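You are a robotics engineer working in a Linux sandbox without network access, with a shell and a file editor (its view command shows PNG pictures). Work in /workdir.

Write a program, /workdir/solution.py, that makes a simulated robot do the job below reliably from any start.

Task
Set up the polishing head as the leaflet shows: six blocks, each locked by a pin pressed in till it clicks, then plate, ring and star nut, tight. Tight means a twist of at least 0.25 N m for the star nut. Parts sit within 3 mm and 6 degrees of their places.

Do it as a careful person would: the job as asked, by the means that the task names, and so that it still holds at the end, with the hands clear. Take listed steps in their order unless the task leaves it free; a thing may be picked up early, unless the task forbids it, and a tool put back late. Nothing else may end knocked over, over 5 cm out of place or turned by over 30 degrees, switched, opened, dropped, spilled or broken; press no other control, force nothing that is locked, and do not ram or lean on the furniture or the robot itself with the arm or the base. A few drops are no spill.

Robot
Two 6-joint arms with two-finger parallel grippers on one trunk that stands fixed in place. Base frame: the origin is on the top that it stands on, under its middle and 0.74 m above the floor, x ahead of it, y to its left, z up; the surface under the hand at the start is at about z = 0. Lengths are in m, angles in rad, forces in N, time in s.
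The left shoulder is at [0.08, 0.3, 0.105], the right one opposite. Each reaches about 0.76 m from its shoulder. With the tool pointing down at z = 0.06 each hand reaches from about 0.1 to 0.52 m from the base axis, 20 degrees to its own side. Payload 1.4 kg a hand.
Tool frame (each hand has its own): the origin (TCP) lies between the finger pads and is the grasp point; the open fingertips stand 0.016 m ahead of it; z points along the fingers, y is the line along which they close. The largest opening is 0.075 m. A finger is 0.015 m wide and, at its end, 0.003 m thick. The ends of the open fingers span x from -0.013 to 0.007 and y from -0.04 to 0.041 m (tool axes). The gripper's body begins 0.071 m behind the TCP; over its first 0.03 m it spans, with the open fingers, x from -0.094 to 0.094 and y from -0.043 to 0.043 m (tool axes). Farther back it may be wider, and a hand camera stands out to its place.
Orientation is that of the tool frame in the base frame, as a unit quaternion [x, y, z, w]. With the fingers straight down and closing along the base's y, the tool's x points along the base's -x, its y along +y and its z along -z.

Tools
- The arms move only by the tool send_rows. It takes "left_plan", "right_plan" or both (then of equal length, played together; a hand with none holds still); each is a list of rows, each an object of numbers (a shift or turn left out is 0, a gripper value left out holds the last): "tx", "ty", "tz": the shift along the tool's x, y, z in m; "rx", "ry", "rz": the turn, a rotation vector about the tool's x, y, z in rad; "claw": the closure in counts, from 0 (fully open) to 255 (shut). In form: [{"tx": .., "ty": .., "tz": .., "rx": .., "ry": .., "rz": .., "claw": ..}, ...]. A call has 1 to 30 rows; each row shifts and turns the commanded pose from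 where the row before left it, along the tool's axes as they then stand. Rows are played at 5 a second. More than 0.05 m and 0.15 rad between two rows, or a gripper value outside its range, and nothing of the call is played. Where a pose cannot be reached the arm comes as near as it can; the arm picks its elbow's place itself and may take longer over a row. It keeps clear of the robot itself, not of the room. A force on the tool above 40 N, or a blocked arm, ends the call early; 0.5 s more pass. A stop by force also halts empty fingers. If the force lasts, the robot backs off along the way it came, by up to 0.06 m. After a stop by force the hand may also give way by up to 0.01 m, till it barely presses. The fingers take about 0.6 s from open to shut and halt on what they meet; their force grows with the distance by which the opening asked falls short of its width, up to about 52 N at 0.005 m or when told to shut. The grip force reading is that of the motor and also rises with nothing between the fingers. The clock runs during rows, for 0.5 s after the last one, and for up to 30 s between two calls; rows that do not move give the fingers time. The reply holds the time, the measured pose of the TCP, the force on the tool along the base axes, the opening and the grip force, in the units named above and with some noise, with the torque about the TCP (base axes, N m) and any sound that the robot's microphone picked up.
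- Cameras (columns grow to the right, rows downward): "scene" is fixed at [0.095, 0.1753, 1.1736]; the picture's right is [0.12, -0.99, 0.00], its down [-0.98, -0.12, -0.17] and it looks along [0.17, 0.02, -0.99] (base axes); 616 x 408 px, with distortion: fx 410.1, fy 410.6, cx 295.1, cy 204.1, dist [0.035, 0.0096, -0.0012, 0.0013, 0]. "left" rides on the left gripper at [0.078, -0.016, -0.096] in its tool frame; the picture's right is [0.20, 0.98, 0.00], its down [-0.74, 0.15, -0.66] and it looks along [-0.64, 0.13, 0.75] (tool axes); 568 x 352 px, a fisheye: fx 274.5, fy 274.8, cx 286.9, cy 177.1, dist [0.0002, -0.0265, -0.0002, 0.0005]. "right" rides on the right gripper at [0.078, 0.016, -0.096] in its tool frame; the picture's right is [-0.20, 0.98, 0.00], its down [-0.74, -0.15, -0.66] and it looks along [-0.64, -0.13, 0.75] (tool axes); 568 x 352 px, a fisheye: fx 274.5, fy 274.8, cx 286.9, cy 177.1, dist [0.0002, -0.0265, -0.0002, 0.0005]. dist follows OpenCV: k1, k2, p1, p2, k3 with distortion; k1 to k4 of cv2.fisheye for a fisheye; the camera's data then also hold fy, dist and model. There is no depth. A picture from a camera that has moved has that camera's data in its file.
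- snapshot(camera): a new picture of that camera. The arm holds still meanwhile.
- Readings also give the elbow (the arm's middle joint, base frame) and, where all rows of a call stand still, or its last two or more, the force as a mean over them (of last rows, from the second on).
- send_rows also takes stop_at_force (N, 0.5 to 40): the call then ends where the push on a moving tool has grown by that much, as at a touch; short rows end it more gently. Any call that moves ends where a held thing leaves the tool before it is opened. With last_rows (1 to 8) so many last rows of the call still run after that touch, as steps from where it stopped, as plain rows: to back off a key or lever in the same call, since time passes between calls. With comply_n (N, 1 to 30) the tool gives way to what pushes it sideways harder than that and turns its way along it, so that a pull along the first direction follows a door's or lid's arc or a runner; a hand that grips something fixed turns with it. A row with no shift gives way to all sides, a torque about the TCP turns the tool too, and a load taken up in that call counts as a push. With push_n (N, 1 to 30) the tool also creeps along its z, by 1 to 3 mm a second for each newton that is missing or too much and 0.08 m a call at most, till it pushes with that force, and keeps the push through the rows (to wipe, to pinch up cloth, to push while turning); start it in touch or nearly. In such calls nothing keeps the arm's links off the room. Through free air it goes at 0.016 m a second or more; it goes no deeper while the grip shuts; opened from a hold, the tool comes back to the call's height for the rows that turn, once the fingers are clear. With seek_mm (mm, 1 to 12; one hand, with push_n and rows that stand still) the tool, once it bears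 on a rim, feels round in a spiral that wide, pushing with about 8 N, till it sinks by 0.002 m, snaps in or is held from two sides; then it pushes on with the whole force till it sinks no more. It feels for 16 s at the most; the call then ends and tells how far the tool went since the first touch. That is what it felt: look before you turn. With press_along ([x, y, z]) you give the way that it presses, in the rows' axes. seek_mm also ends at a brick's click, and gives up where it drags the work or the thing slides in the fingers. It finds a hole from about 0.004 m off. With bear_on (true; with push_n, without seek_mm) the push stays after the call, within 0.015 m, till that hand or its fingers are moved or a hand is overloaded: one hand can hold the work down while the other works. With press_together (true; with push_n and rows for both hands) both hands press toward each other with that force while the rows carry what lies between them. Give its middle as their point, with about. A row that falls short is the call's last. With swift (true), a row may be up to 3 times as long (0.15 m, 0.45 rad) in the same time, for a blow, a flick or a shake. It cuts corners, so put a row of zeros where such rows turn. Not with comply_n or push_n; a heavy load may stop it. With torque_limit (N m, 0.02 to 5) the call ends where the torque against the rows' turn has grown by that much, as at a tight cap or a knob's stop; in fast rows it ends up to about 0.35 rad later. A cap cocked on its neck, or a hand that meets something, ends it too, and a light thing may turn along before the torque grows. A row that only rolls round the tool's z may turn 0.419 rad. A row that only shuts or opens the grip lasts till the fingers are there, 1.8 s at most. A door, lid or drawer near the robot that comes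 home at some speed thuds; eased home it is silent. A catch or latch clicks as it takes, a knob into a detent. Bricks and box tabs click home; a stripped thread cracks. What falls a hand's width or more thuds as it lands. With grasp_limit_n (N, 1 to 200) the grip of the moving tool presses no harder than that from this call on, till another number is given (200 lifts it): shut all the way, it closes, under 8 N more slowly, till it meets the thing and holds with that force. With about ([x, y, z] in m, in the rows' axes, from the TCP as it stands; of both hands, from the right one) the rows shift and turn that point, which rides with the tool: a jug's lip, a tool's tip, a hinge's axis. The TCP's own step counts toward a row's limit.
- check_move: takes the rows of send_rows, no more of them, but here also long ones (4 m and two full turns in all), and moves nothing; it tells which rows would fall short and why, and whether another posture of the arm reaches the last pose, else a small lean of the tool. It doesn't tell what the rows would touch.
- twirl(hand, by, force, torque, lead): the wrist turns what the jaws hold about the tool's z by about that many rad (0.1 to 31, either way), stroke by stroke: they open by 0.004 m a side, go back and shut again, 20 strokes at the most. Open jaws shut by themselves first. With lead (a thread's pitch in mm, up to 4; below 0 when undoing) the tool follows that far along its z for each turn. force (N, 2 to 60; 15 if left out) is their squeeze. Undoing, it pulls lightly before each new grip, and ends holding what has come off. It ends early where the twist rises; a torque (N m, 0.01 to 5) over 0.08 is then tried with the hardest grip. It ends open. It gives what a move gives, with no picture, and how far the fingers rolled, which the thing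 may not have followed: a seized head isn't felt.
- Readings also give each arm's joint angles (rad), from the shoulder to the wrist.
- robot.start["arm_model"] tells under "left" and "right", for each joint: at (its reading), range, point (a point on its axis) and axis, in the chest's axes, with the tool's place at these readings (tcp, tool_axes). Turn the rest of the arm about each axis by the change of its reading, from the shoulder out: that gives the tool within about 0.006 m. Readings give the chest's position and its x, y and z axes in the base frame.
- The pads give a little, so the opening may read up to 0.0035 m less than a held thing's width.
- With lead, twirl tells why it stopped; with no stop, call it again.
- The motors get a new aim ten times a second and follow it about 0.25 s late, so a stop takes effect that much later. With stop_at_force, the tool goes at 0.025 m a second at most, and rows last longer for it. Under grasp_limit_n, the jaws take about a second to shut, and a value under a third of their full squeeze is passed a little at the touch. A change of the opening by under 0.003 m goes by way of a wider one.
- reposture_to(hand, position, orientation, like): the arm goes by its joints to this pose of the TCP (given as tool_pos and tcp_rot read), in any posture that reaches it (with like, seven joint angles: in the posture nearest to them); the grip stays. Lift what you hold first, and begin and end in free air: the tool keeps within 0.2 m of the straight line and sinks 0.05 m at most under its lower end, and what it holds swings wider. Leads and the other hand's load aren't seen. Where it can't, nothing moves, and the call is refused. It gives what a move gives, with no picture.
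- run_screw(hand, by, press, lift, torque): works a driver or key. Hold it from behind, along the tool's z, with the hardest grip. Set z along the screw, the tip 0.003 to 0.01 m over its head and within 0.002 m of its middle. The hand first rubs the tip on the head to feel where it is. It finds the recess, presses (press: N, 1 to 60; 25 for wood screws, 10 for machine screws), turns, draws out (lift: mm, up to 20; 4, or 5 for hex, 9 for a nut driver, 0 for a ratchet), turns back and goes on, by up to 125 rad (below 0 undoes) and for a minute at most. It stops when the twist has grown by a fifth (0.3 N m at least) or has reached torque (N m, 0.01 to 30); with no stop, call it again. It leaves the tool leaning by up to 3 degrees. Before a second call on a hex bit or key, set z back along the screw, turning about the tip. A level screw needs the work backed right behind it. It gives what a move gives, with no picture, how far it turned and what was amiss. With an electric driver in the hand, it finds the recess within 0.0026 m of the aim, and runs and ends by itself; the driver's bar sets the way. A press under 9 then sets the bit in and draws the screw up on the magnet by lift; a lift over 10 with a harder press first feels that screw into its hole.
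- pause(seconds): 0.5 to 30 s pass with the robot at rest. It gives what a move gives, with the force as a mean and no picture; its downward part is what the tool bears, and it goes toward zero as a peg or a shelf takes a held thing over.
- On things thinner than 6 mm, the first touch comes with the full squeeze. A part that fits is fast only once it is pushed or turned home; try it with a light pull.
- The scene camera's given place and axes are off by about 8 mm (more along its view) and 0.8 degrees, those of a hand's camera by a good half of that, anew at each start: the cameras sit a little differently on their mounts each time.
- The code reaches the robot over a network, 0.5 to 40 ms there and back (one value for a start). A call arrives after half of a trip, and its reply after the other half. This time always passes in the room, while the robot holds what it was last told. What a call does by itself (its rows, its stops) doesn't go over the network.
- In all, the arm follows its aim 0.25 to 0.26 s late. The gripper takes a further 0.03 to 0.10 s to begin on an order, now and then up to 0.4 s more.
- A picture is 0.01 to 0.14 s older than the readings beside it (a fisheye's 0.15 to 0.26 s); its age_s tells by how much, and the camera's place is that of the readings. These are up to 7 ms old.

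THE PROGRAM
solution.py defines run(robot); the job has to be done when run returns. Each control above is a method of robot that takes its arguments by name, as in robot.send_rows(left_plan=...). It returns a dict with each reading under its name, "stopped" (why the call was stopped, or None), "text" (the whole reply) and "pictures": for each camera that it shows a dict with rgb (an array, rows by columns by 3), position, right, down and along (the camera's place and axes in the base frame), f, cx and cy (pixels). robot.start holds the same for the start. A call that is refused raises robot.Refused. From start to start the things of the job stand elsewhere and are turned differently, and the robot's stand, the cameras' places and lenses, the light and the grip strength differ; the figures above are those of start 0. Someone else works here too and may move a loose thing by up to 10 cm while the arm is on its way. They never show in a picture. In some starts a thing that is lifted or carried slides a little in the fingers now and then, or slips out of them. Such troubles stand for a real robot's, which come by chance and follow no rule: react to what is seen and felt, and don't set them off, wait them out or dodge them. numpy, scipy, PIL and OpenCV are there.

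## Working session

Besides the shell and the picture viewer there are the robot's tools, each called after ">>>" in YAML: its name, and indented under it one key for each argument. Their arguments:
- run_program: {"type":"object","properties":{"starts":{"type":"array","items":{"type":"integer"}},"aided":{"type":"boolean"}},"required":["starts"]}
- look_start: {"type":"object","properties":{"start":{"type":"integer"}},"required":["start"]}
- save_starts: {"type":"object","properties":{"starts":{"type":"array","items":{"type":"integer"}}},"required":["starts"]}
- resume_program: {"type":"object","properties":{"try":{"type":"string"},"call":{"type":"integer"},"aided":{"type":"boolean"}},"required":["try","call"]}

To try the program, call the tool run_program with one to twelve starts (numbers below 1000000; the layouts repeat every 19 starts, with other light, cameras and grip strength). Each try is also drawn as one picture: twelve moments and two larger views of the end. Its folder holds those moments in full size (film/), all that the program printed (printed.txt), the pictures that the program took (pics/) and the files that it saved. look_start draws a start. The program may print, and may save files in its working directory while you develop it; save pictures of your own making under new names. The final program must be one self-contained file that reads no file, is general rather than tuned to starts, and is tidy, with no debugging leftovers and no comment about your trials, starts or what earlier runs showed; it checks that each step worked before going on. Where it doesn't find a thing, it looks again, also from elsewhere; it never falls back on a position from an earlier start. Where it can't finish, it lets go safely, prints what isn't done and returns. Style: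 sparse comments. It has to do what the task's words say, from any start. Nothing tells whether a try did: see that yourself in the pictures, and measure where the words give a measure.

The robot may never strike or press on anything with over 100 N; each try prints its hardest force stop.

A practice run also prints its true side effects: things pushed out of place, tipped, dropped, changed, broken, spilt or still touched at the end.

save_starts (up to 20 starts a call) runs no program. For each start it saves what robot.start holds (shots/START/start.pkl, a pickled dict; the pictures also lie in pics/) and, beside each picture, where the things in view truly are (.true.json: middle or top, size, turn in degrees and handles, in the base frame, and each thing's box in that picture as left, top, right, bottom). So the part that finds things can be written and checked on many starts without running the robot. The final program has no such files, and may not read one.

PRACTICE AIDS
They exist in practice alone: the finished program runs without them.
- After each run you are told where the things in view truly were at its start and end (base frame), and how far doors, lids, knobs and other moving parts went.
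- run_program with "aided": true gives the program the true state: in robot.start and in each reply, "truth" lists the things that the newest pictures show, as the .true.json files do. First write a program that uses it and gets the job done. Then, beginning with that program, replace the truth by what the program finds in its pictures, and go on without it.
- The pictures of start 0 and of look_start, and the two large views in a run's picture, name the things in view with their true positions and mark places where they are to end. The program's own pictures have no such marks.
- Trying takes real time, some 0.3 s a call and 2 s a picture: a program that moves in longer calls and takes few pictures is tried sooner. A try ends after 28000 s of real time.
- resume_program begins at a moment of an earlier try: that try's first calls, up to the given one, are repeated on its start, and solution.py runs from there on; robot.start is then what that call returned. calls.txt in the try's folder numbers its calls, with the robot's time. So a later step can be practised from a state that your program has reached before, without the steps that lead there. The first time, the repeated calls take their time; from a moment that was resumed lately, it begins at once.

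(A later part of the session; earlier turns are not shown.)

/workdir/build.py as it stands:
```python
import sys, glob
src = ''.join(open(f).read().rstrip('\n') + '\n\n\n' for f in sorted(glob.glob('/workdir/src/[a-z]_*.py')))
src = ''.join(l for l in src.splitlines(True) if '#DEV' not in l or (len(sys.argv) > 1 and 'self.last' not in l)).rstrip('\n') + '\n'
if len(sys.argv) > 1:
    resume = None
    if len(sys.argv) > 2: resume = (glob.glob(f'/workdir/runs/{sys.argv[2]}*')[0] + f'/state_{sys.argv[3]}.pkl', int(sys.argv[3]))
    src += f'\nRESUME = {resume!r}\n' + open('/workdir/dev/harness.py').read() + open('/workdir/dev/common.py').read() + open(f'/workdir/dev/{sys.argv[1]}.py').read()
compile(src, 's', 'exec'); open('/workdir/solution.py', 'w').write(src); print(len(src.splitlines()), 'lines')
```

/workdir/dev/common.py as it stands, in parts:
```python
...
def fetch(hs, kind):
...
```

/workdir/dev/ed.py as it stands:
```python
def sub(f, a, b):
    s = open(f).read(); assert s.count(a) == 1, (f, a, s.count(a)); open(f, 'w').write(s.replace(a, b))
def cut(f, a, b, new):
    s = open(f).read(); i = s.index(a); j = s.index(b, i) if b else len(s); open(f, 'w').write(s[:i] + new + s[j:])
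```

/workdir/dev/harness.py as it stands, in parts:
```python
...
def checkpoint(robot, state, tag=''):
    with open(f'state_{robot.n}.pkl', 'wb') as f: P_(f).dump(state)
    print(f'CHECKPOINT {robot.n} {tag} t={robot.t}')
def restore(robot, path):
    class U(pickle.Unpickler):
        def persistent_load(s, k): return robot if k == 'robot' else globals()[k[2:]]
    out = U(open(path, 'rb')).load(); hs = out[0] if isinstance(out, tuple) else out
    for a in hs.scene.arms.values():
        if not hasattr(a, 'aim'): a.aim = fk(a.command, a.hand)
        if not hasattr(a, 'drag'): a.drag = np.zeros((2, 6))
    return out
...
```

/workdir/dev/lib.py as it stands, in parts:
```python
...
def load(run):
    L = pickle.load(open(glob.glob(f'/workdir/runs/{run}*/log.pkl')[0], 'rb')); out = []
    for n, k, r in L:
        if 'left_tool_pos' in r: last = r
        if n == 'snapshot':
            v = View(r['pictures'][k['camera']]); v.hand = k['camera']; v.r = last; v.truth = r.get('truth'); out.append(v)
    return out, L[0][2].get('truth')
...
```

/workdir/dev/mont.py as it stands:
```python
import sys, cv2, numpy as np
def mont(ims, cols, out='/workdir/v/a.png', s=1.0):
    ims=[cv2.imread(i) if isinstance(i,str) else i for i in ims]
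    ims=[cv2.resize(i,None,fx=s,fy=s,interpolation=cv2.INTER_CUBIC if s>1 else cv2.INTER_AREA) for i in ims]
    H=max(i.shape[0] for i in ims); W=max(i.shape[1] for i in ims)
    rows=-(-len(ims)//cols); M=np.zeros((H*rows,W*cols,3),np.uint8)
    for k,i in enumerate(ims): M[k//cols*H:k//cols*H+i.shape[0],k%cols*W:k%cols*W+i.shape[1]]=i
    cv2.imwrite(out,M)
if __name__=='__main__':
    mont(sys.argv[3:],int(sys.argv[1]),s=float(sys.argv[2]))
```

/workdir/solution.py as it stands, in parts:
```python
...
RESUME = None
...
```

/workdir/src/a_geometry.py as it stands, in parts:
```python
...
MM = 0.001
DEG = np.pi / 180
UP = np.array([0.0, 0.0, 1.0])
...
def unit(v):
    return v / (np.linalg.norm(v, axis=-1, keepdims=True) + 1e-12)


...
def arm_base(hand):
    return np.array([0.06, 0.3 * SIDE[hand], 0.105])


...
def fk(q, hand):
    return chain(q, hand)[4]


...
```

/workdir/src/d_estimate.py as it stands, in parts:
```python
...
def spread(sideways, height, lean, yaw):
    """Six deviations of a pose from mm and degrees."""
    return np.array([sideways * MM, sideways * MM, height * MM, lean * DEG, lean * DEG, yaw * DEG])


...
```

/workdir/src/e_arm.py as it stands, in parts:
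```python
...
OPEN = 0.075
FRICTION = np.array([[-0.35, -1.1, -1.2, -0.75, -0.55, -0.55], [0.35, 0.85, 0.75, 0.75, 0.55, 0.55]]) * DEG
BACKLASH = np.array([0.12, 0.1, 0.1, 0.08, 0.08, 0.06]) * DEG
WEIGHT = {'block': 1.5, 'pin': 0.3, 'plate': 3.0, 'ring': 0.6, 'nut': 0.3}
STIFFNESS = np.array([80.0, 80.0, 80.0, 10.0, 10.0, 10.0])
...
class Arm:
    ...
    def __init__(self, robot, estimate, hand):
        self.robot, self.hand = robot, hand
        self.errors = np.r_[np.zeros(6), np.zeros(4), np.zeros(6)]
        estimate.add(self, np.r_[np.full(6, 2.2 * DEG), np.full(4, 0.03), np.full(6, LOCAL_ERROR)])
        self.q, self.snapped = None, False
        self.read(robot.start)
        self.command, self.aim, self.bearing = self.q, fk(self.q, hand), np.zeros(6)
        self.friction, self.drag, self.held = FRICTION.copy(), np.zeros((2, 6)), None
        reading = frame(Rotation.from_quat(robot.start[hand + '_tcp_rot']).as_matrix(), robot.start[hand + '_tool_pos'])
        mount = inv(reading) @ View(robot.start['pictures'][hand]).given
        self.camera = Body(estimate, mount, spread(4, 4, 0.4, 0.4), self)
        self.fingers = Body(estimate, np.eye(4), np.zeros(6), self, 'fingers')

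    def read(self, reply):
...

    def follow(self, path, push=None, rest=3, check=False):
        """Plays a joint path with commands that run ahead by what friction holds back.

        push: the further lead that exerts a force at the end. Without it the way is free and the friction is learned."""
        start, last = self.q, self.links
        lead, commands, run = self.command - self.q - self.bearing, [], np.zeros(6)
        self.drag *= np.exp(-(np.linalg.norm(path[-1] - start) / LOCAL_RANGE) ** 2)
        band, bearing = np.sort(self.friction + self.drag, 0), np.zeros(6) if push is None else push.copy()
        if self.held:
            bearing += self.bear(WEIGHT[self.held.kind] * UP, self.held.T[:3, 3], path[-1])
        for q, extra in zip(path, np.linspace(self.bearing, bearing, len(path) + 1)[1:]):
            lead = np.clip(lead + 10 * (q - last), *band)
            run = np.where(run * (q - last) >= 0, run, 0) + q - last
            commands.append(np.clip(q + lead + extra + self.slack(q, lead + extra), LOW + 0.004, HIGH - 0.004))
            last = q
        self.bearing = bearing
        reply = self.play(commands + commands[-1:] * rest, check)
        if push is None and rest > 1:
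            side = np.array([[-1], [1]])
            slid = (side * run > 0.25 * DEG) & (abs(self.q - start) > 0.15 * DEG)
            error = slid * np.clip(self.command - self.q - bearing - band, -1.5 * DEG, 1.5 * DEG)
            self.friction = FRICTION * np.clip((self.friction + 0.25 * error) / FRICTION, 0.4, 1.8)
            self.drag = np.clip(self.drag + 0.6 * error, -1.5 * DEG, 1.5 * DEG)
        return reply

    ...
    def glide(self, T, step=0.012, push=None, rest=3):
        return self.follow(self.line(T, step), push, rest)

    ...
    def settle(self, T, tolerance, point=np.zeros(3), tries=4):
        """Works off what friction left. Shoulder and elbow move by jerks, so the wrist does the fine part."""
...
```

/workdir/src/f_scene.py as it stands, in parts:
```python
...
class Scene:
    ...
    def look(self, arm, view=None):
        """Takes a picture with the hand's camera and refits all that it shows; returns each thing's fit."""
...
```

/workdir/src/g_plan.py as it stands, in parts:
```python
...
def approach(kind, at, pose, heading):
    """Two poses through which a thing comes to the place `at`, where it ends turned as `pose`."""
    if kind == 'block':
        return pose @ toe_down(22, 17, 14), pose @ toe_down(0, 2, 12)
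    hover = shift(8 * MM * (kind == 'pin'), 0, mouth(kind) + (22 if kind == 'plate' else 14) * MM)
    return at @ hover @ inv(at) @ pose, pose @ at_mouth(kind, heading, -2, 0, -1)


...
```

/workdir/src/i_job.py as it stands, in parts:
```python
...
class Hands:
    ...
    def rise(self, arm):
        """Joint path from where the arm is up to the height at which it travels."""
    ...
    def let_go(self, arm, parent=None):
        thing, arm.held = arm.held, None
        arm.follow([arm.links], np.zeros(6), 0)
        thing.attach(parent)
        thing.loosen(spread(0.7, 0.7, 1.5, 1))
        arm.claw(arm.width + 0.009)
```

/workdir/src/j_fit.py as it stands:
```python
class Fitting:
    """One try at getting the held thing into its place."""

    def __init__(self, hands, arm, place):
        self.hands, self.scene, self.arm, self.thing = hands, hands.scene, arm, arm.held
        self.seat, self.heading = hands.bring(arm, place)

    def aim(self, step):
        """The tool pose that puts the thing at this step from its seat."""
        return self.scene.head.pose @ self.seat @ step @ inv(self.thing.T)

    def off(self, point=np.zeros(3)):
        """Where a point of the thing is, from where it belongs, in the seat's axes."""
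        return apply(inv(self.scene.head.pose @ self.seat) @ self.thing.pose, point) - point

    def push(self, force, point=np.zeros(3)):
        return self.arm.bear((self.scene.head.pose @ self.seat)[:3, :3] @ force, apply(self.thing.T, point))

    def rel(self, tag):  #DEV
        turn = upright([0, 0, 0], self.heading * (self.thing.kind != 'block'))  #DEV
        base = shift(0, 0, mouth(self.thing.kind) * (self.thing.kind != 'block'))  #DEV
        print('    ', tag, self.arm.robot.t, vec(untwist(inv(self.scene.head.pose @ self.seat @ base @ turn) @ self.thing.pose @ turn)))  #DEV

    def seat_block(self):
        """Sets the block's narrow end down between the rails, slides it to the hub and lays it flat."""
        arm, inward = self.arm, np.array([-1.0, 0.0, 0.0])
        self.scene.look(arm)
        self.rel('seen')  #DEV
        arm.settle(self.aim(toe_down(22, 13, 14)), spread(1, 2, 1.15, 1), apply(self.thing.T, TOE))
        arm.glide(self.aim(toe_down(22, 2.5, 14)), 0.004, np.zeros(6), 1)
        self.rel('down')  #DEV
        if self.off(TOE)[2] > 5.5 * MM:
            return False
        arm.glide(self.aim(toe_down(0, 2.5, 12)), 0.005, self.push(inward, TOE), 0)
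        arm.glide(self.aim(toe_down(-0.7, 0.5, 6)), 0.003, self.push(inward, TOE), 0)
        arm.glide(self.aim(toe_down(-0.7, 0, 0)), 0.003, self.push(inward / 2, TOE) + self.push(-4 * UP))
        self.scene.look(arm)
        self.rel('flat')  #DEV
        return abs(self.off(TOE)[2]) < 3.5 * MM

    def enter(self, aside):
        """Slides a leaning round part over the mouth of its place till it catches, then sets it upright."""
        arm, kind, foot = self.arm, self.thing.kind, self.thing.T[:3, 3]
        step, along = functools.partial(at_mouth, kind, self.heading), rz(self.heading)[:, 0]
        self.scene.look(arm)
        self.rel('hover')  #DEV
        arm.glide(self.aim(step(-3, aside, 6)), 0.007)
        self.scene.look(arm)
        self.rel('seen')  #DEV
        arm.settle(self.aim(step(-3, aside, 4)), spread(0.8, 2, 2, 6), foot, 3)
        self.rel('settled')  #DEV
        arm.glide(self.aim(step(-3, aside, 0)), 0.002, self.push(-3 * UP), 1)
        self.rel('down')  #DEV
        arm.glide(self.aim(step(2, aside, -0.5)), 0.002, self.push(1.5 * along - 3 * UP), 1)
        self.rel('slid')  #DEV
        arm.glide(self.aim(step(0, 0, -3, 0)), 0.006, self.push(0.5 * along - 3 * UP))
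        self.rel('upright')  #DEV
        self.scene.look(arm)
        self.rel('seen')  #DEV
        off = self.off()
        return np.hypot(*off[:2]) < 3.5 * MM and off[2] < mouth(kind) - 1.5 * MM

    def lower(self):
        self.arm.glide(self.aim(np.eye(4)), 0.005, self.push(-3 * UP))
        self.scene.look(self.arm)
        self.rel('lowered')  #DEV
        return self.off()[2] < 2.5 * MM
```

>>> run_program:
  starts: [0,1,3]

```text
start 0: the program ran to its end; ended at 156 s after 79 calls; force stops 0; side effects: none; picture: runs/023_start0/film.png
truly, at the start (base frame, m): polishing head middle [0.336, 0.141, 0.04], turned -85.0 degrees; abrasive block middle [0.255, 0.341, 0.029], turned 178.0 degrees; abrasive block middle [0.133, 0.468, 0.029], turned 149.0 degrees; abrasive block middle [0.264, 0.606, 0.029], turned 96.0 degrees; abrasive block middle [0.408, 0.356, 0.029], turned 40.0 degrees; abrasive block middle [0.347, 0.472, 0.029], turned -40.0 degrees; abrasive block middle [0.462, 0.475, 0.029], turned 94.0 degrees; clamp plate middle [0.438, -0.139, 0.008], turned -13.0 degrees; water ring middle [0.468, -0.241, 0.006], turned -103.0 degrees; lock pin middle [0.179, -0.07, 0.021], turned -109.0 degrees; lock pin middle [0.161, -0.121, 0.021], turned -109.0 degrees; lock pin middle [0.292, -0.329, 0.017], turned -169.0 degrees; lock pin middle [0.23, -0.088, 0.021], turned -109.0 degrees; lock pin middle [0.212, -0.139, 0.021], turned -109.0 degrees; lock pin middle [0.315, -0.252, 0.017], turned 117.0 degrees; star nut middle [0.403, -0.335, 0.008], turned -25.0 degrees
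truly, at the end (base frame, m): polishing head middle [0.336, 0.141, 0.04], turned -85.0 degrees; abrasive block middle [0.255, 0.341, 0.029], turned 178.0 degrees; abrasive block middle [0.133, 0.468, 0.029], turned 149.0 degrees; abrasive block middle [0.264, 0.606, 0.029], turned 96.0 degrees; abrasive block middle [0.408, 0.356, 0.029], turned 40.0 degrees; abrasive block middle [0.347, 0.472, 0.029], turned -40.0 degrees; abrasive block middle [0.462, 0.475, 0.029], turned 94.0 degrees; clamp plate middle [0.438, -0.139, 0.008], turned -13.0 degrees; water ring middle [0.468, -0.241, 0.006], turned -103.0 degrees; lock pin middle [0.179, -0.07, 0.021], turned -109.0 degrees; lock pin middle [0.161, -0.121, 0.021], turned -109.0 degrees; lock pin middle [0.292, -0.329, 0.017], turned -169.0 degrees; lock pin middle [0.23, -0.088, 0.021], turned -109.0 degrees; lock pin middle [0.212, -0.139, 0.021], turned -109.0 degrees; lock pin middle [0.315, -0.252, 0.017], turned 117.0 degrees; star nut middle [0.403, -0.335, 0.008], turned -25.0 degrees
[ 34.38 -15.4  111.45  78.22   0.    -0.  ]
[34.38  1.91 96.27 76.09 -0.   -0.  ]
[34.38 17.21 78.14 76.05 -0.   -0.  ]
[34.38 26.15 65.8  73.72  0.   -0.  ]
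[34.38 36.74 49.93 73.28 -0.   -0.  ]
[34.38 41.12 44.62 65.6  -0.   -0.  ]
[34.38 47.69 35.07 62.86  0.   -0.  ]
END calls 79 sim 155.7 real 137 waiting 137

start 1: the program ran to its end; ended at 158 s after 79 calls; force stops 0; side effects: none; picture: runs/023_start1/film.png
truly, at the start (base frame, m): polishing head middle [0.359, 0.152, 0.04], turned 97.0 degrees; abrasive block middle [0.167, 0.385, 0.029], turned -143.0 degrees; abrasive block middle [0.305, 0.418, 0.029], turned -103.0 degrees; abrasive block middle [0.095, 0.509, 0.029], turned -84.0 degrees; abrasive block middle [0.434, 0.362, 0.029], turned 2.0 degrees; abrasive block middle [0.437, 0.445, 0.029], turned 5.0 degrees; abrasive block middle [0.475, 0.589, 0.029], turned -172.0 degrees; clamp plate middle [0.483, -0.115, 0.008], turned -18.0 degrees; water ring middle [0.596, -0.106, 0.006], turned 69.0 degrees; lock pin middle [0.272, -0.058, 0.021], turned -83.0 degrees; lock pin middle [0.279, -0.112, 0.021], turned -83.0 degrees; lock pin middle [0.155, -0.12, 0.017], turned 143.0 degrees; lock pin middle [0.326, -0.052, 0.021], turned -83.0 degrees; lock pin middle [0.332, -0.106, 0.021], turned -83.0 degrees; lock pin middle [0.387, -0.253, 0.017], turned 106.0 degrees; star nut middle [0.435, -0.325, 0.008], turned 131.0 degrees
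truly, at the end (base frame, m): polishing head middle [0.359, 0.152, 0.04], turned 97.0 degrees; abrasive block middle [0.167, 0.385, 0.029], turned -143.0 degrees; abrasive block middle [0.305, 0.418, 0.029], turned -103.0 degrees; abrasive block middle [0.095, 0.509, 0.029], turned -84.0 degrees; abrasive block middle [0.434, 0.362, 0.029], turned 2.0 degrees; abrasive block middle [0.437, 0.445, 0.029], turned 5.0 degrees; abrasive block middle [0.438, 0.532, 0.029], turned -170.0 degrees; clamp plate middle [0.483, -0.115, 0.008], turned -18.0 degrees; water ring middle [0.596, -0.106, 0.006], turned 69.0 degrees; lock pin middle [0.272, -0.058, 0.021], turned -83.0 degrees; lock pin middle [0.279, -0.112, 0.021], turned -83.0 degrees; lock pin middle [0.155, -0.12, 0.017], turned 143.0 degrees; lock pin middle [0.326, -0.052, 0.021], turned -83.0 degrees; lock pin middle [0.332, -0.106, 0.021], turned -83.0 degrees; lock pin middle [0.387, -0.253, 0.017], turned 106.0 degrees; star nut middle [0.435, -0.325, 0.008], turned 131.0 degrees
[ 34.38 -15.4  111.45  78.22   0.    -0.  ]
[34.38  1.91 96.27 76.09 -0.   -0.  ]
[34.38 17.21 78.14 76.05 -0.   -0.  ]
[34.38 26.15 65.8  73.72  0.   -0.  ]
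[34.38 36.74 49.93 73.28 -0.   -0.  ]
[34.38 41.12 44.62 65.6  -0.   -0.  ]
[34.38 47.69 35.07 62.86  0.   -0.  ]
END calls 79 sim 158.2 real 137 waiting 137

start 3: the program ran to its end; ended at 155 s after 79 calls; force stops 0; side effects: none; picture: runs/023_start3/film.png
truly, at the start (base frame, m): polishing head middle [0.34, 0.15, 0.04], turned -90.0 degrees; abrasive block middle [0.164, 0.389, 0.029], turned -59.0 degrees; abrasive block middle [0.263, 0.486, 0.029], turned 68.0 degrees; abrasive block middle [0.243, 0.63, 0.029], turned -43.0 degrees; abrasive block middle [0.458, 0.351, 0.029], turned 18.0 degrees; abrasive block middle [0.341, 0.342, 0.029], turned 2.0 degrees; abrasive block middle [0.44, 0.484, 0.029], turned 117.0 degrees; clamp plate middle [0.434, -0.071, 0.008], turned 96.0 degrees; water ring middle [0.417, -0.184, 0.006], turned -22.0 degrees; lock pin middle [0.089, -0.007, 0.017], turned -39.0 degrees; lock pin middle [0.261, -0.095, 0.021], turned -87.0 degrees; lock pin middle [0.182, -0.03, 0.017], turned -107.0 degrees; lock pin middle [0.312, -0.038, 0.021], turned -87.0 degrees; lock pin middle [0.315, -0.092, 0.021], turned -87.0 degrees; lock pin middle [0.318, -0.146, 0.021], turned -87.0 degrees; star nut middle [0.394, -0.275, 0.008], turned -109.0 degrees
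truly, at the end (base frame, m): polishing head middle [0.34, 0.15, 0.04], turned -90.0 degrees; abrasive block middle [0.164, 0.389, 0.029], turned -59.0 degrees; abrasive block middle [0.263, 0.486, 0.029], turned 68.0 degrees; abrasive block middle [0.243, 0.63, 0.029], turned -43.0 degrees; abrasive block middle [0.458, 0.351, 0.029], turned 18.0 degrees; abrasive block middle [0.341, 0.342, 0.029], turned 2.0 degrees; abrasive block middle [0.44, 0.484, 0.029], turned 117.0 degrees; clamp plate middle [0.434, -0.071, 0.008], turned 96.0 degrees; water ring middle [0.417, -0.184, 0.006], turned -22.0 degrees; lock pin middle [0.089, -0.007, 0.017], turned -39.0 degrees; lock pin middle [0.261, -0.095, 0.021], turned -87.0 degrees; lock pin middle [0.182, -0.03, 0.017], turned -107.0 degrees; lock pin middle [0.312, -0.038, 0.021], turned -87.0 degrees; lock pin middle [0.315, -0.092, 0.021], turned -87.0 degrees; lock pin middle [0.318, -0.146, 0.021], turned -87.0 degrees; leaflet middle [0.678, 0.043, 0.133], turned -82.0 degrees
[ 34.38 -15.4  111.45  78.22   0.    -0.  ]
[34.38  1.91 96.27 76.09 -0.   -0.  ]
[34.38 17.21 78.14 76.05 -0.   -0.  ]
[34.38 26.15 65.8  73.72  0.   -0.  ]
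[34.38 36.74 49.93 73.28 -0.   -0.  ]
[34.38 41.12 44.62 65.6  -0.   -0.  ]
[34.38 47.69 35.07 62.86  0.   -0.  ]
END calls 79 sim 154.8 real 134 waiting 133
```

```bash
cd /workdir/dev; cat > k9.py <<'E'
from lib import *
for s in (0,1,3):
    B=pickle.load(open(f'/workdir/runs/023_start{s}/band.pkl','rb'))
    for hand in ('left','right'):
        print('start',s,hand)
        for r in (.18,.26,.34,.40,.46,.51,.55):
            X=[(q0,q,c,n) for h,t,n,q0,q,c in B if h==hand and t==r]
            lag=np.array([c-q for q0,q,c,n in X])/DEG; d=np.array([np.sign(q-q0)*(abs(q-q0)>.5*DEG) for q0,q,c,n in X])
            out=''
            for j in range(6):
                lo=lag[(d[:,j]<0),j]; hi=lag[(d[:,j]>0),j]
                out+=f' [{np.median(lo):5.2f} {np.median(hi):5.2f}]' + (f'±{np.sqrt((lo.var()+hi.var())/2):.2f}' if j in (1,2,3) else '')
            print(r,out)
E
python3 k9.py
```

```text
start 0 left
0.18  [-0.32  0.38] [-0.54  0.51]±0.11 [-0.98  0.78]±0.07 [-0.75  0.61]±0.12 [-0.55  0.52] [-0.51  0.42]
0.26  [-0.38  0.15] [-0.99  0.69]±0.10 [-0.80  0.90]±0.16 [-0.83  0.48]±0.09 [-0.72  0.58] [-0.31  0.54]
0.34  [-0.21  0.49] [-1.04  0.98]±0.21 [-1.18  0.76]±0.54 [-0.77  0.70]±0.37 [-0.61  0.50] [-0.54  0.45]
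0.4  [-0.15  0.38] [-1.16  0.86]±0.15 [-0.91  0.82]±0.14 [-0.93  0.75]±0.22 [-0.61  0.52] [-0.25  0.59]
0.46  [-0.32  0.21] [-1.46  1.08]±0.42 [-0.88  0.91]±0.57 [-0.97  0.71]±0.28 [-0.61  0.47] [-0.48  0.48]
0.51  [-0.21  0.15] [-1.08  0.97]±0.43 [-0.70  0.30]±0.66 [-0.99  1.00]±0.35 [-0.61  0.52] [-0.48  0.82]
0.55  [ 0.02  0.27] [-1.04  1.32]±0.66 [-0.26 -0.82]±1.13 [-0.76  1.63]±0.61 [-0.75  0.52] [-0.59  0.59]
start 0 right
0.18  [-0.32  0.38] [-0.71  0.62]±0.21 [-0.91  0.80]±0.24 [-0.78  0.61]±0.14 [-0.70  0.55] [-0.82  0.54]
0.26  [-0.38  0.15] [-0.99  0.86]±0.13 [-1.15  0.78]±0.14 [-0.71  0.48]±0.09 [-0.58  0.61] [-0.59  0.71]
0.34  [-0.44  0.27] [-1.16  1.01]±0.14 [-1.01  0.67]±0.22 [-0.57  0.70]±0.14 [-0.61  0.61] [-0.48  0.59]
0.4  [-0.04  0.15] [-1.19  1.00]±0.30 [-0.71  0.68]±0.43 [-0.87  0.52]±0.24 [-0.70  0.72] [-0.59  0.71]
0.46  [-0.04  0.32] [-1.43  1.05]±0.58 [-0.77  0.36]±0.46 [-0.65  0.82]±0.27 [-0.75  0.61] [-0.85  0.59]
0.51  [-0.21  0.15] [-1.66  1.25]±0.35 [-0.56  0.36]±0.51 [-0.71  0.88]±0.33 [-0.58  0.72] [-0.59  0.59]
0.55  [-0.06  0.15] [-1.73  1.32]±0.40 [-0.82  0.60]±0.59 [-0.93  0.63]±0.26 [-0.55  0.61] [-0.59  0.65]
start 1 left
0.18  [-0.21  0.49] [-0.48  0.51]±0.22 [-0.98  0.65]±0.16 [-0.47  0.61]±0.17 [-0.72  0.61] [-0.71  0.36]
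0.26  [-0.18  0.38] [-1.11  0.74]±0.19 [-1.03  0.83]±0.23 [-0.83  0.36]±0.15 [-0.61  0.58] [-0.59  0.54]
0.34  [-0.21  0.27] [-1.16  1.06]±0.20 [-0.83  0.84]±0.33 [-0.75  0.50]±0.12 [-0.66  0.47] [-0.34  0.48]
0.4  [-0.21  0.27] [-0.96  1.20]±0.20 [-1.00  0.91]±0.22 [-0.78  0.75]±0.18 [-0.72  0.70] [-0.42  0.59]
0.46  [-0.21  0.21] [-1.17  1.08]±0.44 [-1.20  0.37]±0.46 [-0.71  0.88]±0.33 [-0.89  0.55] [-0.59  0.42]
0.51  [-0.21  0.09] [-1.48  1.20]±0.37 [-0.89  0.11]±0.55 [-0.71  0.68]±0.33 [-0.78  0.55] [-0.48  0.59]
0.55  [-0.09  0.09] [-1.33  1.21]±0.69 [-0.97  0.48]±1.37 [-0.42  0.57]±0.76 [-0.66  0.58] [-0.42  0.71]
start 1 right
0.18  [-0.24  0.27] [-0.40  0.51]±0.24 [-1.14  0.65]±0.16 [-0.70  0.61]±0.11 [-0.93  0.78] [-0.59  0.36]
0.26  [-0.32  0.27] [-0.99  0.69]±0.14 [-1.03  0.77]±0.14 [-0.71  0.71]±0.08 [-0.81  0.72] [-0.59  0.54]
0.34  [-0.44  0.15] [-0.73  0.81]±0.14 [-1.01  0.64]±0.25 [-0.89  0.76]±0.22 [-0.87  0.78] [-0.31  0.77]
0.4  [-0.21  0.15] [-0.96  1.26]±0.28 [-1.37  0.39]±0.48 [-0.93  0.92]±0.34 [-0.70  0.78] [-0.42  0.48]
0.46  [-0.21  0.09] [-1.17  1.14]±0.29 [-1.26  0.27]±0.54 [-0.82  0.88]±0.43 [-0.81  0.61] [-0.48  0.42]
0.51  [-0.21  0.09] [-1.25  1.34]±0.36 [-1.37  0.36]±0.52 [-0.97  0.88]±0.31 [-0.70  0.78] [-0.42  0.42]
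0.55  [ 0.02  0.04] [-1.42  1.35]±0.31 [-0.22 -0.09]±0.93 [-0.36  0.60]±0.50 [-0.64  0.72] [-0.48  0.45]
start 3 left
0.18  [-0.32  0.38] [-0.48  0.62]±0.19 [-1.11  0.60]±0.13 [-0.70  0.72]±0.16 [-0.61  0.64] [-0.71  0.48]
0.26  [-0.38  0.38] [-0.88  0.74]±0.10 [-0.92  0.68]±0.11 [-0.60  0.59]±0.04 [-0.49  0.58] [-0.71  0.82]
0.34  [-0.32  0.15] [-1.07  0.92]±0.21 [-0.75  0.53]±0.13 [-0.60  0.61]±0.18 [-0.66  0.58] [-0.77  0.65]
0.4  [-0.21  0.38] [-1.22  0.98]±0.13 [-0.59  0.54]±0.48 [-0.78  0.52]±0.11 [-0.72  0.61] [-0.71  0.71]
0.46  [-0.32  0.15] [-1.28  0.74]±0.37 [-0.57  0.76]±0.50 [-0.71  0.74]±0.40 [-0.66  0.52] [-0.48  0.82]
0.51  [-0.15  0.21] [-1.23  1.31]±0.40 [-1.53  0.30]±0.71 [-0.71  1.17]±0.34 [-0.72  0.55] [-0.71  0.71]
0.55  [-0.18  0.09] [-1.50  0.55]±0.43 [-0.13  0.68]±0.85 [-1.16  1.06]±0.44 [-0.49  0.52] [-0.48  0.65]
start 3 right
0.18  [-0.32  0.44] [-0.48  0.51]±0.08 [-1.11  0.60]±0.12 [-0.72  0.55]±0.10 [-0.70  0.55] [-0.65  0.59]
0.26  [-0.21  0.27] [-0.71  0.63]±0.16 [-0.95  0.74]±0.07 [-0.71  0.36]±0.08 [-0.52  0.49] [-0.71  0.54]
0.34  [-0.21  0.38] [-0.93  0.86]±0.12 [-1.15  0.93]±0.17 [-0.75  0.61]±0.21 [-0.55  0.66] [-0.71  0.77]
0.4  [-0.21  0.38] [-0.99  1.00]±0.22 [-0.68  0.79]±0.29 [-0.78  0.63]±0.12 [-0.70  0.55] [-0.65  0.71]
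0.46  [-0.21  0.27] [-1.05  1.20]±0.22 [-0.97  0.43]±0.20 [-0.71  0.48]±0.19 [-0.47  0.49] [-0.82  0.71]
0.51  [-0.21  0.15] [-1.37  1.08]±0.29 [-0.89  0.61]±0.32 [-1.22  0.85]±0.17 [-0.58  0.72] [-0.82  0.71]
0.55  [-0.09  0.15] [-1.56  1.09]±0.13 [-0.63  0.41]±0.28 [-0.76  0.60]±0.25 [-0.47  0.72] [-0.82  0.65]
```

```bash
cd /workdir/dev; cat > k10.py <<'E'
from lib import *
def band(q):
    F=np.array([[-0.27,-0.83,-1.0,-0.75,-0.66,-0.58],[0.27,0.68,0.72,0.62,0.6,0.58]]); F[:,1]+=np.array([-.8,.8])*np.sin(q[1]); return F*DEG
for r in (.18,.26,.34,.40,.46,.51,.55):
    E=[];R=[];N=[]
    for s in (0,1,3):
        B=pickle.load(open(f'/workdir/runs/023_start{s}/band.pkl','rb'))
        for h,t,n,q0,q,c in B:
            if t!=r or (abs(q-q0)<.7*DEG).any(): continue
            F=band(q); res=c-q-np.where(q>q0,F[1],F[0])
            T0=fk(q,h);T1=fk(q+res,h); d=T1[:3,3]-T0[:3,3]; u=unit((T0[:3,3]-arm_base(h))*[1,1,0]); E.append(np.r_[d@u/MM,d@np.cross(UP,u)/MM,d[2]/MM,res[1:4].sum()/DEG]); R.append(res/DEG); N.append(n)
    E=np.array(E);R=np.array(R);N=np.array(N); print(r,len(E),'mean',E.mean(0).round(1),'sd',E.std(0).round(1),'joint sd',R.std(0).round(2),'mean',R.mean(0).round(2),'z sd by n',[E[N==n,2].std().round(1) for n in (1,3,8) if (N==n).any()])
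E
python3 k10.py; python3 k8.py 2>&1 | tail -3; sed -n 1,30p k8.py
```

```text
0.18 36 mean [0.  0.1 0.1 0. ] sd [0.8 0.7 0.8 0.2] joint sd [0.16 0.2  0.18 0.15 0.13 0.19] mean [ 0.05  0.02 -0.05  0.04 -0.03 -0.09] z sd by n [np.float64(0.7), np.float64(0.7), np.float64(0.3)]
0.26 36 mean [-0.1 -0.2 -0.2 -0. ] sd [0.8 0.5 0.6 0.2] joint sd [0.13 0.15 0.17 0.16 0.12 0.19] mean [-0.05 -0.05  0.08 -0.06  0.01 -0.01] z sd by n [np.float64(0.4), np.float64(0.7), np.float64(0.4)]
0.34 36 mean [-0.1 -0.1 -0.7  0.1] sd [0.7 1.  1.6 0.2] joint sd [0.16 0.21 0.37 0.25 0.15 0.2 ] mean [-0.01  0.06  0.08 -0.03 -0.    0.02] z sd by n [np.float64(1.1), np.float64(1.0), np.float64(0.6)]
0.4 36 mean [ 0.   0.1 -1.   0.1] sd [0.9 0.8 1.6 0.3] joint sd [0.11 0.26 0.37 0.26 0.12 0.18] mean [ 0.02  0.1   0.07 -0.02  0.01  0.06] z sd by n [np.float64(1.2), np.float64(1.4), np.float64(0.7)]
0.46 36 mean [-0.2 -0.3 -0.7  0.2] sd [1.1 1.1 2.6 0.5] joint sd [0.14 0.45 0.56 0.37 0.15 0.18] mean [-0.03  0.09 -0.02  0.09 -0.05 -0.03] z sd by n [np.float64(0.6), np.float64(1.7), np.float64(2.1)]
0.51 37 mean [ 0.6 -0.2  1.1 -0.2] sd [0.8 1.2 2.1 0.4] joint sd [0.14 0.37 0.65 0.5  0.15 0.17] mean [-0.02  0.   -0.2   0.02  0.01  0.03] z sd by n [np.float64(1.0), np.float64(2.0), np.float64(0.9)]
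0.55 36 mean [ 0.7  0.9  1.3 -0.2] sd [0.9 1.9 2.8 0.4] joint sd [0.21 0.53 1.03 0.61 0.15 0.13] mean [ 0.08  0.07 -0.34  0.06  0.06  0.04] z sd by n [np.float64(1.0), np.float64(3.1), np.float64(2.3)]
    run,st,base,hand=sys.argv[1],sys.argv[2],int(sys.argv[3]),sys.argv[4]
                     ~~~~~~~~^^^
IndexError: list index out of range
from k1 import *
run,st,base,hand=sys.argv[1],sys.argv[2],int(sys.argv[3]),sys.argv[4]
hs=restore(None,glob.glob(f'/workdir/runs/{st}*/state_{base}.pkl')[0]); hs=hs[0] if isinstance(hs,tuple) else hs; arm=hs.scene.arms[hand]; cmd=fk(arm.command,hand); q0=arm.q
print(np.degrees(arm.friction))
K=('tx','ty','tz','rx','ry','rz')
for i,(name,kw,r) in enumerate(rawlog(run)):
    n=i+base
    if name=='reposture_to' and kw['hand']==hand: cmd=frame(Rotation.from_quat(kw['orientation']).as_matrix(),kw['position'])
    if name=='send_rows' and hand+'_plan' in kw:
        A=np.array([[row.get(k,0) for k in K] for row in kw[hand+'_plan']]); P=[]
        for a in A: cmd=cmd@twist(a); P.append(ik(cmd,hand))
        q=qof(r,hand); lag=ik(cmd,hand)-q
        print(n,len(A),'q',np.degrees(q).round(0),'moved',np.degrees(q-q0).round(1),'last',np.degrees(P[-1]-P[max(-len(P),-6)]).round(1)[1:4],'lag',np.degrees(lag).round(1),r.get(hand+'_mean force')); q0=q
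```

```bash
cd /workdir/dev; python3 k8.py 021 020 473 right 2>&1 | head -40; grep -n "width\|CHECK" ../runs/020_start0/printed.txt | head
```

```text
[[-0.18 -0.99 -1.02 -0.52 -0.17 -0.72]
 [ 0.7   0.26  1.2   0.86  0.17  0.46]]
475 27 q [57. 43. 39. 67.  6. 14.] moved [ 33.5  25.4 -71.6  45.8   6.4  12. ] last [ 1.6 -2.9  1. ] lag [ 0.8 -0.9 -0.7 -1.1  1.1  0.5] [-5.36, -8.27, -8.33]
478 5 q [56. 43. 42. 65.  7. 14.] moved [-0.7  0.6  2.6 -2.   1.1 -0.2] last [-3.   6.9 -4.7] lag [ 0.5 -2.8  1.1 -2.5  1.  -1. ] [2.72, 4.29, -0.22]
480 6 q [56. 42. 52. 58.  7. 13.] moved [ 0.4 -1.8  9.6 -7.3  0.  -0.4] last [-2.   8.2 -6.2] lag [ 1.  -3.6  0.1 -1.9  1.  -0.9] [6.04, 8.42, -0.09]
482 10 q [55. 27. 83. 28. 11. 13.] moved [ -1.7 -15.   31.5 -29.5   3.8  -0.5] last [-3.6  7.5 -8.1] lag [ 0.3 -3.3  0.3 -2.5 -0.  -0.9] [3.52, 6.88, -1.24]
484 4 q [55. 27. 83. 28. 11. 13.] moved [ 0.2 -0.1  0.   0.   0.1  0.1] last [0. 0. 0.] lag [ 0.8 -3.5  0.3 -1.3 -0.1  0.1] [5.02, 7.26, -2.04]
485 4 q [55. 27. 83. 28. 11. 13.] moved [-0.1  0.   0.1  0.   0.   0.1] last [0. 0. 0.] lag [ 0.9 -3.5  0.2 -1.3 -0.   0.5] [4.86, 7.44, -2.22]
486 4 q [55. 27. 83. 28. 11. 13.] moved [0. 0. 0. 0. 0. 0.] last [0. 0. 0.] lag [ 0.9 -3.5  0.2 -1.4  0.   0.6] [5.02, 7.33, -2.38]
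487 3 q [55. 26. 84. 28. 11. 12.] moved [ 0.2 -0.3  0.8 -0.9 -0.3 -0.5] last [0.3 1.  0.6] lag [ 0.9 -2.2  1.5 -0.5 -1.  -0.8] None
488 4 q [55. 28. 83. 28. 11. 12.] moved [ 0.3  1.8 -1.   0.2 -0.1 -0.1] last [ 0.7 -1.  -1. ] lag [ 1.  -0.3 -1.3 -1.1 -0.7 -0.8] None
489 8 q [56. 37. 67. 44.  9. 14.] moved [  0.8   8.7 -16.1  16.5  -2.2   1.2] last [ 3.4 -7.1  7.7] lag [ 0.9 -0.7 -1.4  1.3 -1.1  0.3] [-4.68, -5.86, -6.23]
491 8 q [56. 36. 73. 37.  9. 13.] moved [ 0.1 -1.2  6.5 -6.7 -0.2 -0.4] last [-0.1  2.4 -2.7] lag [ 0.9 -1.3  1.1 -0.7 -0.8 -1. ] [2.09, 3.46, -0.55]
494 13 q [56. 38. 49. 59.  8. 13.] moved [ -0.1   2.6 -24.5  21.9  -0.7  -0.2] last [ 1.3 -5.8  4. ] lag [ 1.1 -0.7 -1.2 -1.1 -0.2 -0.8] [-5.08, -8.07, -7.41]
497 5 q [56. 38. 53. 57.  8. 14.] moved [ 0.  -0.2  3.8 -2.1  0.   0.9] last [-3.1  5.6 -4. ] lag [ 0.9 -3.   0.1 -2.4  0.6  0.1] [3.86, 4.7, -0.33]
499 5 q [56. 37. 58. 52.  8. 14.] moved [ 0.  -0.5  5.6 -5.5  0.  -0.4] last [-0.5  3.1 -2.6] lag [ 0.9 -3.9  0.6 -2.6  0.5 -0.9] [5.26, 7.69, -0.2]
501 8 q [54. 26. 82. 30. 10. 13.] moved [ -1.6 -11.3  23.4 -22.1   1.7  -0.4] last [-3.8  8.6 -8.9] lag [ 0.5 -3.2  1.3 -3.5  1.5 -1.1] [4.26, 5.75, 0.56]
503 4 q [55. 26. 82. 28. 10. 13.] moved [ 0.3  0.   0.7 -1.6  0.5 -0.1] last [0. 0. 0.] lag [ 1.1 -1.   1.7 -3.2  1.9 -1.2] [2.01, 1.53, 2.47]
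504 4 q [55. 25. 84. 26. 10. 13.] moved [ 0.  -0.6  1.6 -1.9  0.3  0. ] last [0. 0. 0.] lag [ 1.3 -1.8  1.4 -2.3  2.3 -1.2] [3.68, 3.05, 3.42]
505 4 q [55. 25. 86. 24. 11. 13.] moved [ 0.  -1.   1.7 -1.9  0.5  0. ] last [0. 0. 0.] lag [ 1.2 -2.6  1.2 -1.3  2.5 -1.2] [5.35, 5.02, 1.55]
506 12 q [54. 20. 98.  9. 13. 12.] moved [ -0.8  -4.9  12.4 -15.1   1.7  -0.5] last [-1.   4.7 -4.4] lag [ 0.8 -1.4  2.4  0.9  1.3 -2.3] None
507 9 q [55. 20. 97. 10. 12. 12.] moved [ 0.7  0.7 -1.1  0.5 -1.1 -0.6] last [ 0.8 -0.5 -0. ] lag [ 1.2  1.4 -0.8 -0.3  0.1 -1.8] None
508 10 q [56. 26. 83. 27.  9. 14.] moved [  0.9   5.8 -14.   17.   -2.3   1.8] last [ 2.2 -3.9  5.3] lag [ 1.   1.4  0.1  0.8 -0.1 -0.7] [-5.29, -7.38, 1.27]
7:   width 0.0352 miss [-0.3  0.8  0.4  0.2 -0.2  0.3]
8:CHECKPOINT 473  t=858.7
```

```bash
cd /workdir; python3 - <<'E'
exec(open('dev/ed.py').read())
f='src/e_arm.py'
sub(f,"FRICTION = np.array([[-0.35, -1.1, -1.2, -0.75, -0.55, -0.55], [0.35, 0.85, 0.75, 0.75, 0.55, 0.55]]) * DEG","FRICTION = np.array([[-0.28, -0.83, -1.0, -0.75, -0.65, -0.58], [0.28, 0.68, 0.72, 0.62, 0.6, 0.58]]) * DEG")
sub(f,"'plate': 3.0","'plate': 4.0")
sub(f,"        self.friction, self.drag, self.held = FRICTION.copy(), np.zeros((2, 6)), None\n","        self.drag, self.held = np.zeros((2, 6)), None\n")
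sub(f,"    def follow(self, path",'''    def band(self, q):
        """How far each joint trails its command, either way. The shoulder's friction grows with its load."""
        return np.sort(FRICTION * [1, 1 + np.sin(q[1]), 1, 1, 1, 1] + self.drag, 0)

    def follow(self, path''')
sub(f,"        band, bearing = np.sort(self.friction + self.drag, 0), np.zeros(6) if push is None else push.copy()\n","        bearing = np.zeros(6) if push is None else push.copy()\n")
sub(f,"*band)\n","*self.band(q))\n")
cut(f,"            error = slid * np.clip","            self.drag = np.clip","            error = slid * np.clip(self.command - self.q - bearing - self.band(last), -1.5 * DEG, 1.5 * DEG)\n")
sub(f,"self.drag + 0.6 * error","self.drag + 0.5 * error")
f='src/j_fit.py'
cut(f,"        self.scene.look(arm)\n        self.rel('hover')","        arm.glide(self.aim(step(2, aside, -0.5))",'''        (ahead, height), behind = POISE[kind], -2 if kind == 'plate' else -3
        self.scene.look(arm)
        self.rel('hover')  #DEV
        arm.glide(self.aim(step(ahead, aside, height + 2)), 0.007)
        self.scene.look(arm)
        self.rel('seen')  #DEV
        arm.settle(self.aim(step(ahead, aside, height)), spread(0.8, 2, 2, 6), foot, 3)
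        self.rel('settled')  #DEV
        if kind == 'plate':
            arm.glide(self.aim(step(ahead, aside, 15)), 0.004, np.zeros(6), 0)
            arm.glide(self.aim(step(behind, aside, 6)), 0.004, np.zeros(6), 0)
            self.rel('between')  #DEV
        arm.glide(self.aim(step(behind, aside, 0)), 0.002, self.push(-3 * UP), 1)
        self.rel('down')  #DEV
''')
sub(f,"class Fitting:","POISE = {'pin': (-3, 4), 'plate': (2, 22), 'ring': (-3, 4), 'nut': (-3, 4)}\n\n\nclass Fitting:")
sub(f,"return self.off()[2] < 2.5 * MM","return self.off()[2] < 5 * MM")
sub('src/g_plan.py',"(22 if kind == 'plate' else 14)","(30 if kind == 'plate' else 14)")
E
cat > dev/x12.py <<'E'
def main(robot):
    hs, m = restore(robot, RESUME[0]); sc = hs.scene
    for a in sc.arms.values(): a.snapped = False; a.drag *= 0
    for kind in ('plate', 'ring'):
        m = m or fetch(hs, kind); arm = m.arm
        for aside in (0, 0, 1.5, -1.5):
            f = Fitting(hs, arm, 0)
            if f.enter(aside) and f.lower(): break
        hs.let_go(arm, sc.head); m.thing.place = 0; m = None
        arm.follow(hs.rise(arm)[:3]); sc.look(arm); f.rel('left'); checkpoint(robot, hs)
E
python3 build.py x12 020 473
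```

```text
1420 lines
```

>>> resume_program:
  try: "runs/020_start0"
  call: 473
  aided: true

```text
start 0: the program ran to its end; ended at 885 s after 19 calls; force stops 0; side effects: ph plate is still touched; picture: runs/024_start0/film.png
truly, at the start (base frame, m): polishing head middle [0.336, 0.141, 0.04], turned -85.0 degrees; abrasive block middle [0.255, 0.341, 0.029], turned 178.0 degrees; abrasive block middle [0.133, 0.468, 0.029], turned 149.0 degrees; abrasive block middle [0.264, 0.606, 0.029], turned 96.0 degrees; abrasive block middle [0.408, 0.356, 0.029], turned 40.0 degrees; abrasive block middle [0.347, 0.472, 0.029], turned -40.0 degrees; abrasive block middle [0.462, 0.475, 0.029], turned 94.0 degrees; clamp plate middle [0.438, -0.139, 0.008], turned -13.0 degrees; water ring middle [0.468, -0.241, 0.006], turned -103.0 degrees; lock pin middle [0.179, -0.07, 0.021], turned -109.0 degrees; lock pin middle [0.161, -0.121, 0.021], turned -109.0 degrees; lock pin middle [0.292, -0.329, 0.017], turned -169.0 degrees; lock pin middle [0.23, -0.088, 0.021], turned -109.0 degrees; lock pin middle [0.212, -0.139, 0.021], turned -109.0 degrees; lock pin middle [0.315, -0.252, 0.017], turned 117.0 degrees; star nut middle [0.403, -0.335, 0.008], turned -25.0 degrees
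truly, at the end (base frame, m): polishing head middle [0.336, 0.141, 0.04], turned -85.0 degrees; abrasive block middle [0.263, 0.175, 0.061], turned 155.0 degrees; abrasive block middle [0.404, 0.188, 0.061], turned 35.0 degrees; abrasive block middle [0.41, 0.106, 0.061], turned -25.0 degrees; abrasive block middle [0.343, 0.059, 0.061], turned -86.0 degrees; abrasive block middle [0.27, 0.094, 0.061], turned -145.0 degrees; abrasive block middle [0.33, 0.222, 0.061], turned 95.0 degrees; clamp plate middle [0.338, 0.144, 0.089], turned 30.0 degrees; water ring middle [0.468, -0.241, 0.006], turned -103.0 degrees; lock pin middle [0.164, 0.207, 0.014], turned -72.0 degrees; lock pin middle [0.347, 0.012, 0.053], turned -116.0 degrees; lock pin middle [0.234, 0.069, 0.059], turned -124.0 degrees; lock pin middle [0.443, 0.215, 0.05], turned -5.0 degrees; lock pin middle [0.454, 0.085, 0.05], turned -65.0 degrees; lock pin middle [0.123, 0.222, 0.012], turned 11.0 degrees; star nut middle [0.403, -0.335, 0.008], turned -25.0 degrees
  [476] look right 0.5s he0:0.73/2 pl7:0.96/1 bl3:0.84/2 bl1:0.81/0 pi12:1.00/0 bl2:0.60/0! bl6:0.95/0
  [481] look right 0.7s he0:0.81/0 pl7:0.90/1 bl4:0.98/1 bl5:1.00/0 bl3:0.70/1 bl1:0.69/1 pi12:0.95/0 bl2:1.00/0! bl6:1.00/0
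     hover 868.8 [ 1.1 -3.4 25.2 -0.1  0.3  0. ]
  [483] look right 0.7s he0:0.81/0 bl4:0.89/1 bl5:1.00/1 pl7:0.80/0 bl3:0.75/1 bl1:0.68/1 pi12:0.86/1
     seen 871.6 [ 3.1 -8.6 20.7 -0.3 -8.9 -0.4]
     settled 876.4 [ 3.  -4.1 21.8  0.  -9.  -0. ]
     between 878.4 [  2.4  -4.5  15.5  -0.7 -10.8  -0.3]
     down 880.9 [  2.9  -1.4   3.3  -0.3 -10.3   0.2]
     slid 882.3 [ 3.3  0.1  3.3 -0.1 -9.7  0.3]
     upright 884.6 [ 3.8 -1.2  2.7  0.1 -1.4  0.3]
  [492] look right 2.1s he0:0.76/0 bl5:1.00/1 bl4:0.93/1 pl7:0.74/1 bl1:0.84/1 bl3:0.66/0 pi12:0.90/0 bl6:0.72/1 bl2:0.43/0!
     seen 884.6 [  6.   -0.8   4.6  -1.3 -10.6   1.2]
Traceback (most recent call last):
  File "solution.py", line 1391, in run
    try: main(robot)
         ~~~~^^^^^^^
  File "solution.py", line 1417, in main
    f = Fitting(hs, arm, 0)
  File "solution.py", line 1267, in __init__
    self.seat, self.heading = hands.bring(arm, place)
                              ~~~~~~~~~~~^^^^^^^^^^^^
  File "solution.py", line 1244, in bring
    raise Trouble(f'the {thing.kind} cannot be fitted as it is held')
<run_path>.Trouble: the plate cannot be fitted as it is held

END calls 492 sim 884.6 real 83 waiting 79
```

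```bash
cd /workdir/dev; sed -i 's/^print(np.degrees(arm.friction))$//' k8.py; python3 k8.py 024 020 473 right 2>&1 | head -40; cd ..; python3 dev/mont.py 2 0.7 runs/024_start0/fit_0483.jpg runs/024_start0/fit_0492.jpg
```

```text
475 28 q [56. 45. 36. 69.  7. 14.] moved [ 33.1  27.  -75.5  47.5   6.9  12.2] last [ 1.5 -2.8  1. ] lag [ 0.8 -0.4 -1.7 -0.4  1.1  0.5] [-4.89, -7.39, -7.81]
478 5 q [56. 45. 37. 68.  7. 14.] moved [ 0.   0.6  1.3 -1.   0.6 -0.5] last [-4.9  8.3 -6.2] lag [ 0.8 -4.   1.5 -3.   1.2 -0.9] [4.46, 5.63, 0.15]
480 6 q [56. 42. 48. 60.  7. 14.] moved [ 0.  -3.2 11.1 -7.7  0.  -0.1] last [-2.6  9.3 -6.7] lag [ 0.8 -3.8  0.4 -2.2  1.2 -0.9] [6.12, 8.68, 0.21]
482 8 q [55. 31. 71. 39. 10. 13.] moved [ -1.5 -11.2  23.1 -21.    2.1  -0.6] last [-4.1  8.2 -8.1] lag [ 0.5 -3.9  0.7 -3.2  1.1 -0.9] [4.58, 7.03, -0.88]
484 4 q [55. 30. 71. 39. 10. 13.] moved [ 0.2 -0.2  0.2  0.1  0.3 -0.1] last [0. 0. 0.] lag [ 0.9 -3.5  0.1 -1.2  1.1 -0.8] [4.96, 6.58, -1.58]
485 4 q [55. 30. 71. 39. 10. 13.] moved [ 0.2 -0.1  0.   0.   0.   0. ] last [0. 0. 0.] lag [ 1.  -3.6  0.1 -1.4  1.2 -0.8] [4.42, 5.26, -2.08]
486 4 q [55. 30. 71. 39. 10. 13.] moved [ 0.   0.   0.   0.   0.  -0.1] last [0. 0. 0.] lag [ 1.1 -3.5  0.1 -1.4  1.3 -0.8] [3.93, 3.94, -2.64]
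487 2 q [55. 30. 74. 37. 10. 13.] moved [ 0.  -0.4  2.3 -1.8 -0.3  0. ] last [-0.3  1.2 -1. ] lag [ 1.3 -3.7  0.5 -3.5 -0.4 -1.2] None
488 3 q [55. 28. 77. 34.  9. 13.] moved [ 0.1 -1.7  3.4 -3.7 -0.2 -0.1] last [-0.7  2.3 -1.8] lag [ 1.  -2.8  0.5 -2.3 -0.1 -0.9] None
489 10 q [56. 29. 78. 32. 10. 13.] moved [ 0.2  0.9  1.4 -1.3  0.4  0.1] last [0.9 1.  0.9] lag [ 0.8  0.7  1.2  0.   0.7 -1. ] None
490 4 q [56. 30. 77. 34. 10. 13.] moved [ 0.2  0.6 -1.3  1.1 -0.1 -0.1] last [ 0.6 -1.  -0.4] lag [ 0.9  1.  -1.6 -1.4 -0.5 -1. ] None
491 9 q [56. 39. 59. 51.  8. 14.] moved [  0.7   9.2 -18.3  17.3  -2.1   1. ] last [ 3.7 -6.7  7. ] lag [ 0.8  1.3 -1.2  1.  -1.   0.2] [-6.15, -7.55, -2.41]
```

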